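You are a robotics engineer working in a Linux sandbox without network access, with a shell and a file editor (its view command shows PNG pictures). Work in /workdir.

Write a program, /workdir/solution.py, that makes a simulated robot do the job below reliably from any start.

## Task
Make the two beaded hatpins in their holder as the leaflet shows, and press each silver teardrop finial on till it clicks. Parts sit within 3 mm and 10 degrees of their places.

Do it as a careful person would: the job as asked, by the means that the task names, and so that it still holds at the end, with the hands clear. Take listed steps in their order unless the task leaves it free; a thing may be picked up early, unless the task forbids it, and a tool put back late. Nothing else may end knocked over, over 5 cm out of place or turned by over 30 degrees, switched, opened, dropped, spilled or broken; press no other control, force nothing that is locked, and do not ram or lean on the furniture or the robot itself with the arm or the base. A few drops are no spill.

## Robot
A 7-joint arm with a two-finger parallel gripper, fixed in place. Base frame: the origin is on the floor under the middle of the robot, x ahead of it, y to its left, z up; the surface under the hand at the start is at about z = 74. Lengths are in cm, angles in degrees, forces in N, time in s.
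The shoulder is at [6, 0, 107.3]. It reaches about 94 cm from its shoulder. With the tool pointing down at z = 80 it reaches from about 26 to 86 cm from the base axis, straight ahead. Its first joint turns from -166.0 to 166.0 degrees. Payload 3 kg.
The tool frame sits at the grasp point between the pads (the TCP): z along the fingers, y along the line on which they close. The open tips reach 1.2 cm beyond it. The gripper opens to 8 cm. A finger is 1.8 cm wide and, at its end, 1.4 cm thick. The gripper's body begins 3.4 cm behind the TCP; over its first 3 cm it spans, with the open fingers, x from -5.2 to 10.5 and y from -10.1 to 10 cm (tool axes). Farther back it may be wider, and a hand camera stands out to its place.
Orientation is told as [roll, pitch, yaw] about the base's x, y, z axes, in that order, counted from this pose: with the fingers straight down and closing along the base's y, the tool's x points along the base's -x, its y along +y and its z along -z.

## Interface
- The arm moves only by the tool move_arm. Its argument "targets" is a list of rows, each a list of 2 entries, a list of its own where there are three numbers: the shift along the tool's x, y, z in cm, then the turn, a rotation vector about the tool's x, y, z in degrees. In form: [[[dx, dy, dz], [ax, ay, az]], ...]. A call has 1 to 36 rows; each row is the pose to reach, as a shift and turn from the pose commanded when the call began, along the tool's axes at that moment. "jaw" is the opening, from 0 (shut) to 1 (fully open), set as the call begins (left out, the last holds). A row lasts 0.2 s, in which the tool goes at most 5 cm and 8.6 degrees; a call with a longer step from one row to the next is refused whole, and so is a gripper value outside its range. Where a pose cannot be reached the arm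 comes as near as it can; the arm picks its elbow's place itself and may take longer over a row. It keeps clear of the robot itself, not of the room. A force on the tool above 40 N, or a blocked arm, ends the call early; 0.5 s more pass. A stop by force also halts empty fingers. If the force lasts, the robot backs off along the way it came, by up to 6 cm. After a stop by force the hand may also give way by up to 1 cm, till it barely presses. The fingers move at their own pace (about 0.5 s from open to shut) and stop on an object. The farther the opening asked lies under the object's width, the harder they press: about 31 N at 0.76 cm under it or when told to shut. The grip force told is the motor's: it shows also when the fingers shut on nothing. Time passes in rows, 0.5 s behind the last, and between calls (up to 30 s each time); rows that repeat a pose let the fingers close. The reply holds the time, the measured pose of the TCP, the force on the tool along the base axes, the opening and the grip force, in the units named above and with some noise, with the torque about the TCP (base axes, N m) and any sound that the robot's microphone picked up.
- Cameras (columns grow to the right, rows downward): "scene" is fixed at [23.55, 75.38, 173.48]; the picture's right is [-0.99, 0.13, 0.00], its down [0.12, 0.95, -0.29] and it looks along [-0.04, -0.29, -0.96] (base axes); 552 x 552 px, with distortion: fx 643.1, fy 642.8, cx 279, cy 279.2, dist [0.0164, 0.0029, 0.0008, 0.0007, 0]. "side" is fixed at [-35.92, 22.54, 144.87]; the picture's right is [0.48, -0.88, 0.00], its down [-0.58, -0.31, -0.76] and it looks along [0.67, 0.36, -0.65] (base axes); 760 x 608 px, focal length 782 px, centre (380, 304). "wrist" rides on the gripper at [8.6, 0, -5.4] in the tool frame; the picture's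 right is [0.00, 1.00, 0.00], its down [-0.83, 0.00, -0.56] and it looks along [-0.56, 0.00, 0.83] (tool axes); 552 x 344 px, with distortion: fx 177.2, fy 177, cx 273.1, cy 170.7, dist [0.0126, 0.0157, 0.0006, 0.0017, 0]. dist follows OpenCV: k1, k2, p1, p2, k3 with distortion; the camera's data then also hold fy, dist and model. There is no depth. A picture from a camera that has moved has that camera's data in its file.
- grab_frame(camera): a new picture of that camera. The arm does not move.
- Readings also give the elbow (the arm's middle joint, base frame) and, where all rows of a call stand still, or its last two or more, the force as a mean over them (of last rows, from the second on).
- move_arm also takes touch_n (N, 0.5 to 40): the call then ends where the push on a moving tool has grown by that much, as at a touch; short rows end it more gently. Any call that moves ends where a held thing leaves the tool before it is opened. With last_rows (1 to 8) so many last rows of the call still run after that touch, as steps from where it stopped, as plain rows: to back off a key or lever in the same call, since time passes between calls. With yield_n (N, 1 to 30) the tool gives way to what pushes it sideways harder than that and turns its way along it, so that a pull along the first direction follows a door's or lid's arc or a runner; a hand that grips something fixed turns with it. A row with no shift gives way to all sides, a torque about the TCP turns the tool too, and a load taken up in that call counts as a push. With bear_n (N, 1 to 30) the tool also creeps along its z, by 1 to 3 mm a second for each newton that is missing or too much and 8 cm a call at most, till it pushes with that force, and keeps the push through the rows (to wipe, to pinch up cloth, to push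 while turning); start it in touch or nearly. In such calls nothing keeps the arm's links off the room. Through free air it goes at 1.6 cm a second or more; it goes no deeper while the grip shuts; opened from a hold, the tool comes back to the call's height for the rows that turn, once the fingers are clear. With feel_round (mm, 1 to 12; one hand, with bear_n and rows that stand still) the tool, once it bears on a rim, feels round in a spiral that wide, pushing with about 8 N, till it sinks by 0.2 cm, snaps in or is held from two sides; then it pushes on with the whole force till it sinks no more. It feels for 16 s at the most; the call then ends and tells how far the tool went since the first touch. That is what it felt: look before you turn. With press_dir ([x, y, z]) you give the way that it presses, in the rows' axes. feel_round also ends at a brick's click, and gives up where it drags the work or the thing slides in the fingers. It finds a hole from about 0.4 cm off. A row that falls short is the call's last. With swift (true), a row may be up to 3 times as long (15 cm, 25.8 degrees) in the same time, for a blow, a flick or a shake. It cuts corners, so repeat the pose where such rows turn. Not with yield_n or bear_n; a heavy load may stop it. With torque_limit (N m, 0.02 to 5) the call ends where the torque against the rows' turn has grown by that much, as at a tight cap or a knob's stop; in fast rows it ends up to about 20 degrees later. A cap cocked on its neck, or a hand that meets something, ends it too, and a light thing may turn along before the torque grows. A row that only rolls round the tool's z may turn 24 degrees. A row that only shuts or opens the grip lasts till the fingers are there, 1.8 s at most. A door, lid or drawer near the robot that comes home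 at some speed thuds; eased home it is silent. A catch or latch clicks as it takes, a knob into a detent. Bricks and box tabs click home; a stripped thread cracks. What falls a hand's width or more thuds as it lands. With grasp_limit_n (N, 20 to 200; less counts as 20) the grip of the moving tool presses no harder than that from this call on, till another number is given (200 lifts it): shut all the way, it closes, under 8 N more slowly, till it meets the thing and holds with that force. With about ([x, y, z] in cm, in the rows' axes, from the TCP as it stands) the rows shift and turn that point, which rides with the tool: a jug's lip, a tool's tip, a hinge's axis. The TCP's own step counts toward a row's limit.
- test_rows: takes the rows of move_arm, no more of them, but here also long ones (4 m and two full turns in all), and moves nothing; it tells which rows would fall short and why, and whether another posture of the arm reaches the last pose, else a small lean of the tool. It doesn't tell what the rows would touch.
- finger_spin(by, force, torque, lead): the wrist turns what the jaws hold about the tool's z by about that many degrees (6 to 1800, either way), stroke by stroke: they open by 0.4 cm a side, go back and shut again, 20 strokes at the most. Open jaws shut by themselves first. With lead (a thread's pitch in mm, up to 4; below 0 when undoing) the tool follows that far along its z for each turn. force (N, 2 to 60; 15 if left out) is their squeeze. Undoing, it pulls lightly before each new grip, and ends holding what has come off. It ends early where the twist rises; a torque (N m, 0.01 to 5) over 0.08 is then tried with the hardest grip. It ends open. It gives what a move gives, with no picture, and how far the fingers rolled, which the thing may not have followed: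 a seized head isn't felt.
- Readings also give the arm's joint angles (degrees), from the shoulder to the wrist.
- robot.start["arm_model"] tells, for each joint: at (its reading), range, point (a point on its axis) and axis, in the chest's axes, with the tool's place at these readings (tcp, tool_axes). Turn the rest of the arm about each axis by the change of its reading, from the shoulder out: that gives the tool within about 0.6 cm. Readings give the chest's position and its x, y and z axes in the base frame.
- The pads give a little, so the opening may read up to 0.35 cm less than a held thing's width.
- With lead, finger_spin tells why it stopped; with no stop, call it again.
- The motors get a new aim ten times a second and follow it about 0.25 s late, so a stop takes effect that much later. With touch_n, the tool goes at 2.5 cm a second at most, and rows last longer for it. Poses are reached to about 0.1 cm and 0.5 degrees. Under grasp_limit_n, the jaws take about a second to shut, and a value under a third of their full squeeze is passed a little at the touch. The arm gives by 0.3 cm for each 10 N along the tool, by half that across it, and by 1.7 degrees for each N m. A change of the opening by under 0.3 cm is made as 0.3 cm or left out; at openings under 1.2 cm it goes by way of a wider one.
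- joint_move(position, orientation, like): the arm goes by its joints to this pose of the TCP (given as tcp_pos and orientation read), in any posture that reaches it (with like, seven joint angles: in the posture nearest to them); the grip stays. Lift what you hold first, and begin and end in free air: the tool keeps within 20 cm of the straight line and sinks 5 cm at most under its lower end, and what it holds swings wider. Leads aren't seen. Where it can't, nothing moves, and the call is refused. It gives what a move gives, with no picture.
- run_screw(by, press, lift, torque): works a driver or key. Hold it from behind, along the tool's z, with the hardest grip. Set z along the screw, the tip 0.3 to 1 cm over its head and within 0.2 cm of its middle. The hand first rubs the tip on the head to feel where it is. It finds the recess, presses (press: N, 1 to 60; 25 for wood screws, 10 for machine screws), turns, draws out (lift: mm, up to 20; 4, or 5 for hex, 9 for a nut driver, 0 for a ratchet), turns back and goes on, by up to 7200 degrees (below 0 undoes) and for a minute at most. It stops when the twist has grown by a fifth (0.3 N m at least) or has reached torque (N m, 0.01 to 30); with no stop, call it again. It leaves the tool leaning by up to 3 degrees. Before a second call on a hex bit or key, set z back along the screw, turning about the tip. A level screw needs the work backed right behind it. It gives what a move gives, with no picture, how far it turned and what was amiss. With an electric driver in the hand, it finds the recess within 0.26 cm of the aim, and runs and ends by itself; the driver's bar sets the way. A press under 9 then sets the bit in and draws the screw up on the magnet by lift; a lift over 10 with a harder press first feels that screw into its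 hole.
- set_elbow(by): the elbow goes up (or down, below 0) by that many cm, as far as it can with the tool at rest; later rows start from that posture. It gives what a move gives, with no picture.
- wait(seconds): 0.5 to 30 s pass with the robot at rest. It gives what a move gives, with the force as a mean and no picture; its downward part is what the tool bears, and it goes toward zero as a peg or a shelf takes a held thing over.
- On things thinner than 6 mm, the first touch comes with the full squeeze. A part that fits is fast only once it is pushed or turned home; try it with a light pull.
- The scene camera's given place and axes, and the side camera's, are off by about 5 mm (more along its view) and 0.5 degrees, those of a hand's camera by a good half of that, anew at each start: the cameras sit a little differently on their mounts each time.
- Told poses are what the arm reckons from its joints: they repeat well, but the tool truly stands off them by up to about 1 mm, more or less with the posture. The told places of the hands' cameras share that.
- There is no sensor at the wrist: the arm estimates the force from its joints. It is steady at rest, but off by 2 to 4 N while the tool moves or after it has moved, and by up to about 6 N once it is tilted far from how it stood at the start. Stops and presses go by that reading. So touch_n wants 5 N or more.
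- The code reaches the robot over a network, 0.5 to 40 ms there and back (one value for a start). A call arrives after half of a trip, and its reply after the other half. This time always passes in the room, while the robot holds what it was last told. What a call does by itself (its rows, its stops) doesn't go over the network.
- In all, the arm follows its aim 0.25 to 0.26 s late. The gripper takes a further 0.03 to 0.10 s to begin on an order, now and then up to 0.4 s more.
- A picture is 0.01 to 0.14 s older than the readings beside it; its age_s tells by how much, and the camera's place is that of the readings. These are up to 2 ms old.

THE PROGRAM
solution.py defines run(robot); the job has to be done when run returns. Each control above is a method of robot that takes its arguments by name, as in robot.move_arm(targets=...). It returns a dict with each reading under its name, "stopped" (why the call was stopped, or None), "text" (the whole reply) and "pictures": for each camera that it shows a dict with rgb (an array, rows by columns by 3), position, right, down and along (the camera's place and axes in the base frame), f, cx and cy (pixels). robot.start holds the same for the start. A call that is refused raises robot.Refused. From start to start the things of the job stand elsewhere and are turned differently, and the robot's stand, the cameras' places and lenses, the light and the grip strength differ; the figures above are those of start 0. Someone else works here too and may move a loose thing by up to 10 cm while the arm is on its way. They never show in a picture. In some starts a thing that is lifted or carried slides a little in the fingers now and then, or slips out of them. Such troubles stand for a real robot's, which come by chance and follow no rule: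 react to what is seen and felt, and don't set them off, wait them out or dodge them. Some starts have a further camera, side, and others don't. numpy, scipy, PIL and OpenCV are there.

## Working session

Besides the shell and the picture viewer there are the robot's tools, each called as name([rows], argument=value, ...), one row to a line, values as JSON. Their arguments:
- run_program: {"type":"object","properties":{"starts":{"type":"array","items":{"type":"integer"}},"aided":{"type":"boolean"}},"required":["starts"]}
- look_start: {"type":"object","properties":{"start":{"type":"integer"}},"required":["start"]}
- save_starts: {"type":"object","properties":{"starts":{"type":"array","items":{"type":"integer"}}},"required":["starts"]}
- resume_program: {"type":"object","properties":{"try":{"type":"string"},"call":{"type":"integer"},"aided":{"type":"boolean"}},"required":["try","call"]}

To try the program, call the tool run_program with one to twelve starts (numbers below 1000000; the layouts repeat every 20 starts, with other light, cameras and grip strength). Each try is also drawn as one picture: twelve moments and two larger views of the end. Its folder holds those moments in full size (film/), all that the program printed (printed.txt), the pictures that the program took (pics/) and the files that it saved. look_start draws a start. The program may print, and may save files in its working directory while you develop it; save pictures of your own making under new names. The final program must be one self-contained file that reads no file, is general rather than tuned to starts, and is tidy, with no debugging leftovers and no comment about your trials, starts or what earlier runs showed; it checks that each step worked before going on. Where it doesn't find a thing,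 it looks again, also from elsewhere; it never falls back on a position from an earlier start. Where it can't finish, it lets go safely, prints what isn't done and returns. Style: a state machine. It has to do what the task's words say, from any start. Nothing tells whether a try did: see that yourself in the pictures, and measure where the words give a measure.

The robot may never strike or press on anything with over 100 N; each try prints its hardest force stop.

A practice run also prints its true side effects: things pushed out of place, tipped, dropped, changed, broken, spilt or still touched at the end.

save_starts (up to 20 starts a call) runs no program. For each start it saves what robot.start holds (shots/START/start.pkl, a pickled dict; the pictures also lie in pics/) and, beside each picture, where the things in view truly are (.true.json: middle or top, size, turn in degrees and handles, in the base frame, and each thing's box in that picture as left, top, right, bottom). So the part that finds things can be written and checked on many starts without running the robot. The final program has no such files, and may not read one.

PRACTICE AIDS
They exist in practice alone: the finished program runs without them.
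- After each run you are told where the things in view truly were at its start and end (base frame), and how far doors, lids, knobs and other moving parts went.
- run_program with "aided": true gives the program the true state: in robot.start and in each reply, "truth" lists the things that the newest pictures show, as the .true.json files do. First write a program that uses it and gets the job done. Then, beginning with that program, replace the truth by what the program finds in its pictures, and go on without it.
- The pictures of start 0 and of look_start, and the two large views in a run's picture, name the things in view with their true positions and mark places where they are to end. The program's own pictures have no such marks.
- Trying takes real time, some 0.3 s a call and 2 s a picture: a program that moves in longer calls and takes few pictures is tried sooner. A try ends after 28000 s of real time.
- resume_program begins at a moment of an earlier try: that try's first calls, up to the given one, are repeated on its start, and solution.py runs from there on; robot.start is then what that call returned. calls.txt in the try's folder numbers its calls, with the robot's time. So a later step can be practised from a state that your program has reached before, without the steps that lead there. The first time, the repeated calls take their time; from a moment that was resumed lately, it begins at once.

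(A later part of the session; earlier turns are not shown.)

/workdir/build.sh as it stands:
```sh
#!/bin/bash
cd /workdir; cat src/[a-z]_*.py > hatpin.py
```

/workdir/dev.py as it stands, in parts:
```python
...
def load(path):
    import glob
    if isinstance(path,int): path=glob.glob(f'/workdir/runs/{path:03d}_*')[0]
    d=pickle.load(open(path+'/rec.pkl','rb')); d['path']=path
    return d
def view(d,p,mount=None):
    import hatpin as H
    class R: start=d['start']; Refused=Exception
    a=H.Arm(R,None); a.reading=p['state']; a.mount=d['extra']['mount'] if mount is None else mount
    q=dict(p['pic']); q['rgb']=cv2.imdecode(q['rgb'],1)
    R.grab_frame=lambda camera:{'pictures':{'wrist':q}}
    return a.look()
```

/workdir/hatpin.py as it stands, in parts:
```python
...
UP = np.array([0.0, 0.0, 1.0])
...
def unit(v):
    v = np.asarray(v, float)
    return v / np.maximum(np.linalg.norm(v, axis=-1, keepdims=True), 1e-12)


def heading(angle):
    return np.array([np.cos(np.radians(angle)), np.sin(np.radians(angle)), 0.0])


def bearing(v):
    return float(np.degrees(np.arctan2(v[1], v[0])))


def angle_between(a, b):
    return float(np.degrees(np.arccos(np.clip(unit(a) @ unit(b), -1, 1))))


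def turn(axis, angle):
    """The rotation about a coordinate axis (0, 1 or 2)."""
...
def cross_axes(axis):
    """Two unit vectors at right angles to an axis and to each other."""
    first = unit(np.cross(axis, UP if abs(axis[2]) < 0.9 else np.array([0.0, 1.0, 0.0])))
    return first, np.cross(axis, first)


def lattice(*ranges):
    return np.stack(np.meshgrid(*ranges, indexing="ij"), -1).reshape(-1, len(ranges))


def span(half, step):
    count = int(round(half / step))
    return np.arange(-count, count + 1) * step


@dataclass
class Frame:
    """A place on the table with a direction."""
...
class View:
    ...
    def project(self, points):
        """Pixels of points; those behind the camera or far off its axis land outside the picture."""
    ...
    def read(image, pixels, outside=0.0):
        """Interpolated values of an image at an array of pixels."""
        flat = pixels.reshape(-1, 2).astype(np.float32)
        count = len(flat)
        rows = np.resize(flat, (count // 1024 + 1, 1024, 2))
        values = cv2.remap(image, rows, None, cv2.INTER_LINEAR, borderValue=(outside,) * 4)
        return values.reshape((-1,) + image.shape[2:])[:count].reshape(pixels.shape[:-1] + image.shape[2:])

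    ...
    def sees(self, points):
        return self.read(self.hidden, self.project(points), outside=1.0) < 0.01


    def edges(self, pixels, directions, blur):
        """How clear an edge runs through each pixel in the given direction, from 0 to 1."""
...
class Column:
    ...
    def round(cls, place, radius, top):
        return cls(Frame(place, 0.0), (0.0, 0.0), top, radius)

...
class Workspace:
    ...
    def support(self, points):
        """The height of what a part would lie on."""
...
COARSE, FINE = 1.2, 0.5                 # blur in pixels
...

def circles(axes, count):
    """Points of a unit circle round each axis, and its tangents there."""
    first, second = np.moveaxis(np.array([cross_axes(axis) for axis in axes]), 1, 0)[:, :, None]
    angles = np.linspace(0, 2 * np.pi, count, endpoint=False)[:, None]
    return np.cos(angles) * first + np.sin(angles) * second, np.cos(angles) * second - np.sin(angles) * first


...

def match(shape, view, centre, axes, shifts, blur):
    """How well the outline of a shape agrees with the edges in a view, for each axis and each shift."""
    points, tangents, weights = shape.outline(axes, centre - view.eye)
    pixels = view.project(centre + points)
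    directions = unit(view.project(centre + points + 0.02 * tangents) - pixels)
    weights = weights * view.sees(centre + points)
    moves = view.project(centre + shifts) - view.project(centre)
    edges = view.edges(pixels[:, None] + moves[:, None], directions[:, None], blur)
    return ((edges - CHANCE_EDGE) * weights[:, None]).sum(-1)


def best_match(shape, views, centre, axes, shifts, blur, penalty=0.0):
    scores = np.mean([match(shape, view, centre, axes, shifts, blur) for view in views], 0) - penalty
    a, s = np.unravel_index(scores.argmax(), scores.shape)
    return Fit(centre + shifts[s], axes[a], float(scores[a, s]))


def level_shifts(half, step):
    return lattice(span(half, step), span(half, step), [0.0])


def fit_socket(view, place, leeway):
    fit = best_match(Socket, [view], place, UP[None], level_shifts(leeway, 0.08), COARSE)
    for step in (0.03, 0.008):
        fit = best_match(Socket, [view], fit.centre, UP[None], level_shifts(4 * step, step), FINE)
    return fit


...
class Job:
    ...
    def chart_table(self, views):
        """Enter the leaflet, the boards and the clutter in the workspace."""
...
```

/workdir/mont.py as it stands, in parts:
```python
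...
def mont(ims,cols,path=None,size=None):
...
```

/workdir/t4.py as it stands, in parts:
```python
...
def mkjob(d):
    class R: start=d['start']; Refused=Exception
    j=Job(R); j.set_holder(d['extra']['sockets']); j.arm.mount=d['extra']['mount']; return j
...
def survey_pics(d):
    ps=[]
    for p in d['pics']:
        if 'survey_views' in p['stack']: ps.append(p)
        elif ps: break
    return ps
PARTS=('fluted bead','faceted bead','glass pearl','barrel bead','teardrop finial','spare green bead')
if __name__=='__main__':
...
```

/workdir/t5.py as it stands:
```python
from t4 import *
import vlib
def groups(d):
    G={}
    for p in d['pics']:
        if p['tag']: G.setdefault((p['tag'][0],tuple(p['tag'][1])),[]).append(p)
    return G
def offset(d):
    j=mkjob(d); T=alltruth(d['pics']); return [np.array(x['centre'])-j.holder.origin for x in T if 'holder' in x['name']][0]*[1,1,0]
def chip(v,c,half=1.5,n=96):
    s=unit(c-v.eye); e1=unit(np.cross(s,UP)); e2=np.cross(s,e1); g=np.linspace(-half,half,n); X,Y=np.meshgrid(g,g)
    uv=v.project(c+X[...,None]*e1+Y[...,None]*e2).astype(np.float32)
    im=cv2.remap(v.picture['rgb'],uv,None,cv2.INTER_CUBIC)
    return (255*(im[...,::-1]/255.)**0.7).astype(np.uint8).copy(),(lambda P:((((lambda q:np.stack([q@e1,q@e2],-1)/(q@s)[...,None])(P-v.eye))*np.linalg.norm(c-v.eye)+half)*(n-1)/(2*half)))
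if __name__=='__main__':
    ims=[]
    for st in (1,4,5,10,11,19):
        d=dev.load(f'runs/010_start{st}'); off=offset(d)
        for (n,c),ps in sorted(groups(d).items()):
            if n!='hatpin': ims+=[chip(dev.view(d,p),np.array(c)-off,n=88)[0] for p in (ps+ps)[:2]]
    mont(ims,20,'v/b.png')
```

View /workdir/v/a.png

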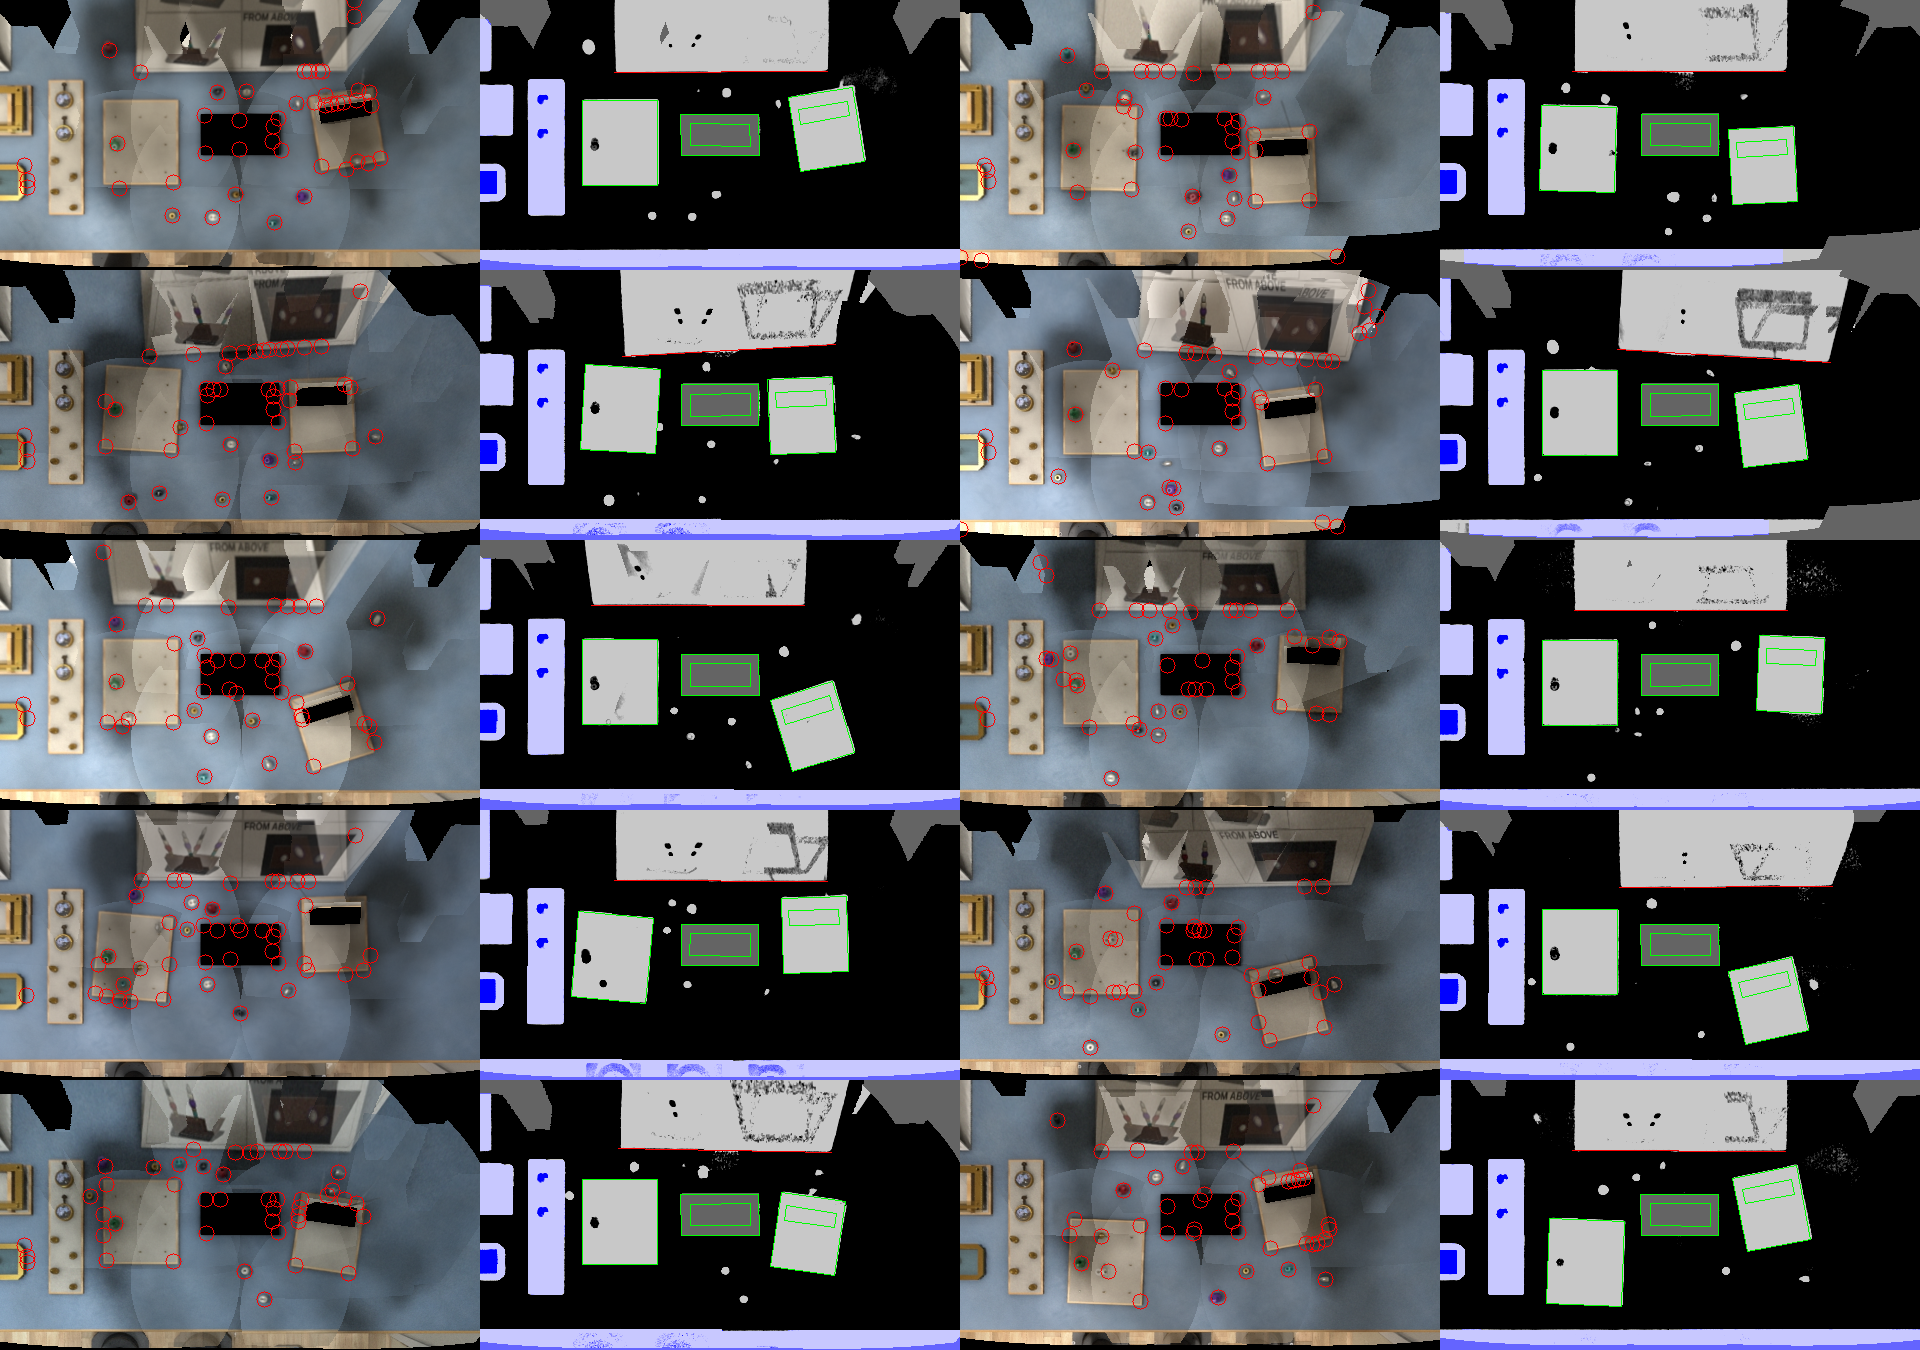

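View /workdir/v/b.png

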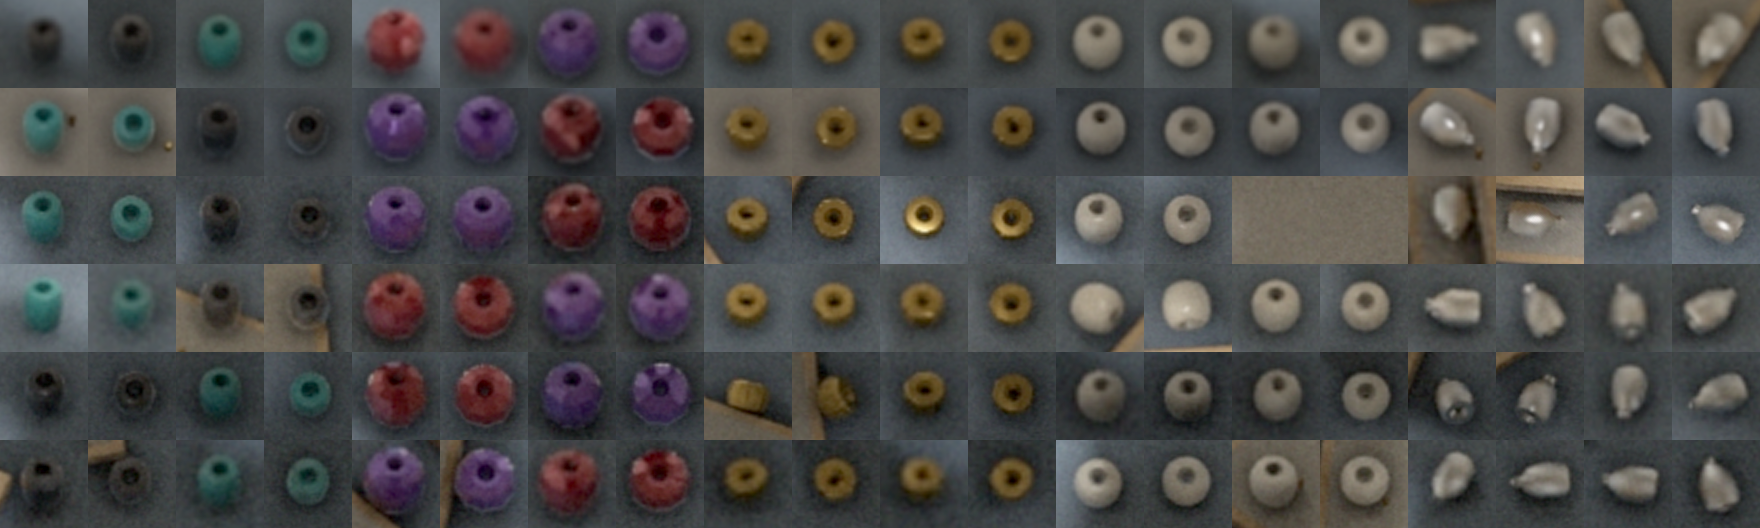

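```bash
cd /workdir; python3 - <<'E'
s=open('src/f_fit.py').read()
s=s.replace('''def circles(axes, count):
    """Points of a unit circle round each axis, and its tangents there."""
    first, second = np.moveaxis(np.array([cross_axes(axis) for axis in axes]), 1, 0)[:, :, None]
''','''def circles(axes, count):
    """Points of a unit circle round each axis, and its tangents there."""
    first, second = (side[:, None] for side in cross_axes(axes))
''')
s=s.replace('''@dataclass
class Fit:''','''class Turned:
    """A convex part that is round about its axis, from its profile: (height over its middle, radius)."""
    normals, spokes = (circles(UP[None], count)[0][0, :, :2] for count in (72, 32))

    def __init__(self, profile, mouth=0.0, two_sided=True):
        profile = np.array(profile, float)
        self.heights, self.radii = (np.vstack([profile * [-1, 1], profile]) if two_sided else profile).T
        self.bottom, self.top, self.radius = self.heights.min(), self.heights.max(), self.radii.max()
        self.mouth, self.two_sided = mouth, two_sided

    def surface(self, axes, count=24):
        rings = self.radii[:, None, None] * circles(axes, count)[0][:, None]
        return (rings + self.heights[:, None, None] * axes[:, None, None]).reshape(len(axes), -1, 3)

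    def lift(self, axes):
        """How high its middle lies over the surface that it rests on."""
        rise = np.clip(axes[..., 2:], -1, 1)
        return (self.radii * np.sqrt(1 - rise ** 2) - self.heights * rise).max(-1)

    def silhouette(self, axes, sight):
        depth, ray = np.linalg.norm(sight), unit(sight)
        plane = np.array(cross_axes(ray))
        surface = self.surface(axes)
        flat = surface @ plane.T * (depth / (depth + surface @ ray))[..., None]
        cosines = np.maximum(self.spokes @ self.normals.T, 1e-3)
        reach = (flat @ self.normals.T).max(1)[:, None] / cosines
        tangents = np.cross(ray, self.normals[reach.argmin(-1)] @ plane)
        return reach.min(-1)[..., None] * (self.spokes @ plane), tangents, np.full(reach.shape[:2], 1 / 32)

    def outline(self, axes, sight):
        """Points of the outline and of the bore's mouth as seen along `sight`, with tangents and weights."""
        facing = -axes @ unit(sight)
        end = np.where((facing > 0) & self.two_sided, self.top, self.bottom)
        shown = np.clip((facing * np.sign(end) - 0.2) / 0.4, 0, 1)
        ring, tangents = circles(axes, 16)
        mouth = (self.mouth * ring + (end[:, None] * axes)[:, None], tangents, np.outer(shown, np.full(16, 0.5 / 16)))
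        return tuple(np.concatenate(pair, 1) for pair in zip(self.silhouette(axes, sight), mouth))


FLUTED = Turned([(0.1, 0.73), (0.3, 0.68), (0.45, 0.55)], mouth=0.26)
FACETED = Turned([(0.3, 1.08), (0.7, 0.85), (1.0, 0.5)], mouth=0.28)
PEARL = Turned([(0.12, 0.79), (0.35, 0.72), (0.55, 0.58), (0.7, 0.39)], mouth=0.27)
BARREL = Turned([(0.15, 0.69), (0.5, 0.64), (0.8, 0.52)], mouth=0.27)
TEARDROP = Turned([(-0.6, 0.48), (-0.3, 0.57), (0.3, 0.57), (0.7, 0.45), (1.28, 0.16), (1.35, 0.05)],
                  mouth=0.27, two_sided=False)


@dataclass
class Fit:''')
s=s.replace('''def match(shape, view, centre, axes, shifts, blur):
    """How well the outline of a shape agrees with the edges in a view, for each axis and each shift."""
    points, tangents, weights = shape.outline(axes, centre - view.eye)
    pixels = view.project(centre + points)
    directions = unit(view.project(centre + points + 0.02 * tangents) - pixels)
    weights = weights * view.sees(centre + points)
    moves = view.project(centre + shifts) - view.project(centre)
''','''def match(shape, view, centres, axes, shifts, blur):
    """How well the outline of a shape agrees with the edges in a view, for each axis and each shift."""
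    centre = centres.mean(0)
    points, tangents, weights = shape.outline(axes, centre - view.eye)
    points = points + centres[:, None]
    pixels = view.project(points)
    directions = unit(view.project(points + 0.02 * tangents) - pixels)
    weights = weights * view.sees(points)
    moves = view.project(centre + shifts) - view.project(centre)
''')
s=s.replace('''def best_match(shape, views, centre, axes, shifts, blur, penalty=0.0):
    scores = np.mean([match(shape, view, centre, axes, shifts, blur) for view in views], 0) - penalty
    a, s = np.unravel_index(scores.argmax(), scores.shape)
    return Fit(centre + shifts[s], axes[a], float(scores[a, s]))
''','''def matches(shape, views, centres, axes, shifts, blur, penalty=None):
    """The best fit for each of the axes, best first.  `penalty` rates how unlikely centres and axes are."""
    centres = np.broadcast_to(centres, axes.shape)
    scores = np.mean([match(shape, view, centres, axes, shifts, blur) for view in views], 0)
    if penalty:
        scores -= penalty(centres[:, None] + shifts, axes[:, None])
    fits = [Fit(centre + shifts[row.argmax()], axis, float(row.max())) for centre, axis, row in zip(centres, axes, scores)]
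    return sorted(fits, key=lambda fit: -fit.score)


def refine(shape, views, fit, penalty=None, steps=(0.08, 0.06, 0.04, 0.02), swing=130.0, ways=np.eye(3)):
    """Improve a fit in ever smaller steps along `ways`, turning its axis by `swing` degrees to a cm of step."""
    for step in steps:
        leans = np.vstack([np.zeros(3), circles(fit.axis[None], 8)[0][0]]) if swing else np.zeros((1, 3))
        axes = unit(fit.axis + np.radians(swing * step) * leans)
        shifts = lattice(*[span(2 * step, step)] * len(ways)) @ ways
        fit = matches(shape, views, fit.centre, axes, shifts, FINE, penalty)[0]
    return fit


def directions(inclinations, step):
    """Axes at the given angles from upright, about `step` degrees apart."""
    return np.array([turn(2, yaw) @ turn(1, lean)[:, 2] for lean in inclinations for yaw in
                     np.linspace(0, 360, max(1, round(360 * np.sin(np.radians(lean)) / step)), endpoint=False)])


def fit_resting(shape, views, place, space, leeway=0.8, thorough=True):
    """The pose of a part that lies near a place on the table or on a board."""
    levels = np.unique(space.support(place + level_shifts(leeway + 0.4, 0.4)))
    usual = (0, 90) if shape.two_sided else (90,)

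    def penalty(centres, axes):
        over = centres[..., 2] - shape.lift(axes)
        off = np.abs(over[..., None] - levels).min(-1)
        lean = np.degrees(np.arccos(np.clip(np.abs(axes[..., 2]), 0, 1)))
        odd = np.abs(lean[..., None] - usual).min(-1)
        propped = (over > levels.min()) & (over < levels.max())
        return 0.25 * np.where(propped, np.minimum(off, 0.12), off) + 0.002 * np.minimum(odd, 15) + 0.01 * (lean > 45)

    if thorough:
        axes = directions((0, 25, 48, 70, 90), 22) if shape.two_sided else directions((0, 70, 90, 110), 15)
    else:
        axes = directions((0, 90), 45) if shape.two_sided else directions((90,), 22.5)
    fits = []
    for level in levels:
        centres = np.append(place[:2], level) + np.outer(shape.lift(axes), UP)
        fits += matches(shape, views, centres, axes, level_shifts(leeway, 0.1 if thorough else 0.15), COARSE, penalty)
    starts = []
    for fit in sorted(fits, key=lambda fit: -fit.score):
        if len(starts) < (5 if thorough else 2) and all(angle_between(fit.axis, start.axis) > 30 for start in starts):
            starts.append(fit)
    steps = (0.08, 0.06, 0.04, 0.02) if thorough else (0.06,)
    fit = max((refine(shape, views, start, penalty, steps) for start in starts), key=lambda fit: fit.score)
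    if shape.two_sided and fit.axis[2] < 0:
        fit.axis = -fit.axis
    return fit
''')
s=s.replace('''    fit = best_match(Socket, [view], place, UP[None], level_shifts(leeway, 0.08), COARSE)
    for step in (0.03, 0.008):
        fit = best_match(Socket, [view], fit.centre, UP[None], level_shifts(4 * step, step), FINE)
    return fit
''','''    fit = matches(Socket, [view], place, UP[None], level_shifts(leeway, 0.08), COARSE)[0]
    return refine(Socket, [view], fit, steps=(0.05, 0.02, 0.008), swing=0, ways=np.eye(3)[:2])
''')
s=s.replace("    directions = unit(view.project(points + 0.02 * tangents) - pixels)","    courses = unit(view.project(points + 0.02 * tangents) - pixels)").replace("directions[:, None], blur)","courses[:, None], blur)")
open('src/f_fit.py','w').write(s)
s=open('src/a_head.py').read()
s=s.replace('''    first = unit(np.cross(axis, UP if abs(axis[2]) < 0.9 else np.array([0.0, 1.0, 0.0])))''','''    first = unit(np.cross(axis, np.where(np.abs(axis[..., 2:]) < 0.9, UP, [0.0, 1.0, 0.0])))''')
open('src/a_head.py','w').write(s)
E
./build.sh
cat > t6.py <<'E'
from t5 import *
import hatpin as H, pickle, os
SH={'fluted bead':FLUTED,'faceted bead':FACETED,'glass pearl':PEARL,'barrel bead':BARREL,'teardrop finial':TEARDROP}
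def cases(paths):
    for path in paths:
        d=dev.load(path); off=offset(d); j=mkjob(d); j.chart_table([dev.view(d,p) for p in survey_pics(d)])
        for (n,c),ps in sorted(groups(d).items()):
            ts=[[t for t in p['truth'] if t['name']==n and np.linalg.norm(np.subtract(t['centre'],c))<.3] for p in ps]
            if all(ts): yield path.split('start')[-1],n,ts[0][0],np.array(c)-off,[dev.view(d,p) for p in ps],j,ps
def draw(v,sh,f,c,n=88):
    im,pr=chip(v,c,n=n); P,_,W=sh.outline(f.axis[None],f.centre-v.eye)
    for q,w in zip(pr(P[0]+f.centre),W[0]):
        if w>0 and 0<=min(q) and max(q)<n-1: im[int(round(q[1])),int(round(q[0]))]=(0,255,0)
    return im
if __name__=='__main__':
    rng=np.random.default_rng(0); R={}; ims=[]; t0=time.time()
    for st,n,t,c,V,j,ps in cases(sorted(glob.glob('runs/010_*'))):
        if n not in SH: continue
        sh=SH[n]; f=fit_resting(sh,V,c+np.r_[rng.uniform(-.4,.4,2),0],j.space)
        mid=f.centre+f.axis*(sh.top+sh.bottom)/2; e=mid-c; lean=angle_between(f.axis,UP); tt=t['tilt'] if not sh.two_sided else min(t['tilt'],180-t['tilt'])
        dy=(bearing(f.axis)-t['yaw']+45)%90-45 if tt>20 else 0
        R.setdefault(n,[]).append([*e,lean-tt,dy,f.score])
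        if np.linalg.norm(e)>.17 or abs(lean-tt)>8 or abs(dy)>6 or t['tilt'] not in (0,90) or f.score<.1:
            print(st,n,np.round(e,2),round(lean),t['tilt'],round(dy),round(f.score,2)); ims+=[draw(v,sh,f,c,120) for v in (V+V)[:3]]
    for n,r in R.items(): r=np.array(r); print(n,len(r),np.round(r.mean(0),2),np.round(r.std(0),2),round(r[:,-1].min(),2))
    mont(ims,15,'v/b.png'); print(time.time()-t0)
E
python3 t6.py
```

```text
1 teardrop finial [-0.    0.06 -0.01] 90 94 -7 0.46
10 glass pearl [-0.05  0.05  0.04] 77 103 25 0.45
11 fluted bead [ 0.08 -0.04 -0.  ] 56 58 8 0.35
11 teardrop finial [-0.02 -0.02  0.01] 113 111 -38 0.5
12 teardrop finial [-0.05  0.07  0.03] 121 90 17 0.52
13 fluted bead [0.01 0.07 0.13] 9 0 0 0.55
19 teardrop finial [ 0.1   0.03 -0.03] 102 90 -4 0.47
4 faceted bead [0.09 0.01 0.17] 3 0 0 0.39
4 fluted bead [0.11 0.07 0.16] 7 0 0 0.5
5 fluted bead [-0.1  -0.    0.07] 0 180 0 0.62
5 teardrop finial [ 0.06 -0.05  0.03] 87 90 -22 0.34
5 teardrop finial [-0.01 -0.02  0.02] 95 94 1 0.29
7 teardrop finial [0.11 0.02 0.06] 124 90 2 0.27
9 barrel bead [ 0.13 -0.11  0.01] 0 0 0 0.63
9 teardrop finial [-0.01 -0.01  0.03] 120 90 -11 0.47
barrel bead 19 [0.02 0.01 0.04 2.34 0.   0.46] [0.06 0.05 0.03 1.85 0.   0.08] 0.32
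faceted bead 19 [0.03 0.01 0.06 1.48 0.   0.45] [0.04 0.04 0.05 1.48 0.   0.06] 0.35
fluted bead 20 [0.01 0.01 0.09 2.55 0.4  0.53] [0.06 0.04 0.04 2.84 1.74 0.07] 0.35
glass pearl 19 [0.03 0.02 0.05 1.12 1.3  0.72] [0.05 0.04 0.04 1.27 5.51 0.09] 0.45
teardrop finial 19 [ 0.03  0.03  0.03  5.61 -2.92  0.43] [ 0.05  0.05  0.05 12.03 10.94  0.1 ] 0.2
80.52010798454285
```

View /workdir/v/b.png

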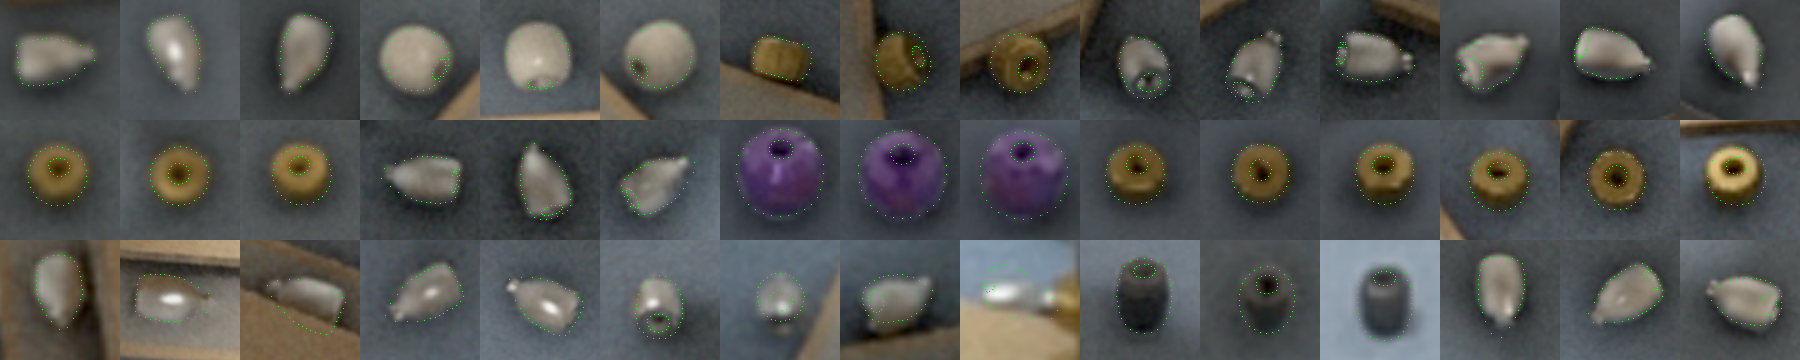

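```bash
cd /workdir; cat > t7.py <<'E'
from t6 import *
P0={'fluted bead':([(0.1,0.73),(0.3,0.68),(0.45,0.55)],0.26),'faceted bead':([(0.3,1.08),(0.7,0.85),(1.0,0.5)],0.28),'glass pearl':([(0.12,0.79),(0.35,0.72),(0.55,0.58),(0.7,0.39)],0.27),'barrel bead':([(0.15,0.69),(0.5,0.64),(0.8,0.52)],0.27),
'teardrop finial':([(-0.6,0.48),(-0.3,0.57),(0.3,0.57),(0.7,0.45),(1.28,0.16),(1.35,0.05)],0.27)}
C={}
def crop(v):
    v.edges(np.zeros((1,2)),np.ones((1,2)),FINE); v.tensors.pop(COARSE,None); v.__dict__.pop('log',None); return v
name=sys.argv[1]; out=[]
for st,n,t,c,V,j,ps in cases(sorted(glob.glob('runs/010_*'))):
    if n!=name or t['tilt'] not in (0,90) or (st in '57' and 'fin' in n): continue
    sh=SH[n]; f=fit_resting(sh,V,c,j.space,0.3,False)
    f.axis=UP if sh.two_sided else unit(f.axis*[1,1,0]); f.centre=c-f.axis*(sh.top+sh.bottom)/2; f.centre[2]=j.space.support(c)+sh.lift(f.axis)
    out.append((f,[crop(v) for v in V]))
out=out[:16]
prof,m=P0[name]; x=np.r_[np.ravel(prof),m]; two=SH[name].two_sided
mk=lambda x:Turned(x[:-1].reshape(-1,2),x[-1],two)
for it in range(4):
    sh=mk(x)
    for f,V in out:
        axes=f.axis[None] if two else np.array([heading(bearing(f.axis)+a) for a in range(-8,9,2)])
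        g=matches(sh,V,f.centre,axes,lattice(span(.1,.025),span(.1,.025),[-.03,0,.03] if it<2 else [0]),FINE)[0]; f.centre,f.axis=g.centre,g.axis
    sc=lambda x:np.mean([match(mk(x),v,f.centre[None],f.axis[None],np.zeros((1,3)),FINE) for f,V in out for v in V])
    for k in range(len(x)):
        if k%2==0 and k<len(x)-1 and k not in ((len(x)-3,) if two else (0,len(x)-3,len(x)-5)): continue
        ds=[0,-.02,.02,-.04,.04]; s=[sc(x+d*np.eye(len(x))[k]) for d in ds]; x[k]+=ds[int(np.argmax(s))]
print(name,len(out),np.round(x,2).tolist(),round(max(s),3))
E
(python3 t7.py 'fluted bead'; python3 t7.py 'faceted bead'; python3 t7.py 'glass pearl') & (python3 t7.py 'barrel bead'; python3 t7.py 'teardrop finial'); wait
cat > /tmp/a.py <<'E'
import sys; sys.path.insert(0,'/workdir')
from t5 import *
for st in (1,10):
    d=dev.load(f'runs/010_start{st}'); L={l['n']:l for l in d['log']}
    o=[]
    for p in d['pics'][15:45]:
        g=cv2.imdecode(p['pic']['rgb'],0).astype(np.float32)[215:300,150:400]; g=cv2.GaussianBlur(g,(0,0),.7); l=L[p['n']-1]
        o.append(f"{l['name'][0]}{np.percentile(np.abs(cv2.Laplacian(g,-1)),99)/np.percentile(np.abs(cv2.Laplacian(cv2.GaussianBlur(g,(0,0),2),-1)),99):.1f}/{np.linalg.norm(dev.view(d,p,np.zeros(6)).eye-p['pic']['position']):.2f}")
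    print(' '.join(o))
E
python3 /tmp/a.py
```

```text
fluted bead 16 [0.1, 0.69, 0.3, 0.66, 0.41, 0.65, 0.28] 0.563
barrel bead 16 [0.15, 0.69, 0.5, 0.64, 0.78, 0.56, 0.27] 0.435
faceted bead 16 [0.3, 1.06, 0.7, 0.91, 0.98, 0.56, 0.26] 0.462
teardrop finial 13 [-0.58, 0.48, -0.3, 0.59, 0.3, 0.59, 0.7, 0.45, 1.22, 0.14, 1.25, 0.05, 0.41] 0.501
glass pearl 16 [0.12, 0.81, 0.35, 0.78, 0.55, 0.68, 0.68, 0.39, 0.27] 0.799
m3.3/0.06 m3.1/0.25 m2.8/0.07 j3.6/0.15 j2.7/0.25 m3.0/0.11 j3.2/0.20 j3.3/0.29 j2.8/0.04 j3.4/0.17 j3.2/0.27 j2.9/0.07 m3.3/0.17 j3.1/0.27 m3.1/0.07 j3.1/0.20 j3.3/0.04 j3.5/0.14 j3.2/0.23 j3.2/0.03 j3.4/0.19 j2.8/0.26 j3.2/0.05 j3.0/0.11 j3.0/0.23 j3.1/0.07 m4.4/0.18 j3.1/0.25 m3.1/0.04 j3.0/0.14
j3.9/0.13 m3.9/0.08 m3.7/0.13 m3.6/0.03 j3.8/0.10 j3.6/0.14 j3.6/0.03 j4.6/0.10 j3.4/0.15 m3.6/0.07 j3.7/0.13 j3.5/0.14 j3.9/0.07 j3.9/0.11 j3.5/0.14 m3.8/0.03 m3.7/0.16 m3.7/0.07 j3.7/0.13 j4.1/0.18 j3.6/0.07 j3.6/0.10 j3.8/0.15 j3.7/0.03 j4.5/0.12 m3.8/0.15 m3.3/0.04 j4.0/0.12 j3.3/0.14 m3.6/0.02
```

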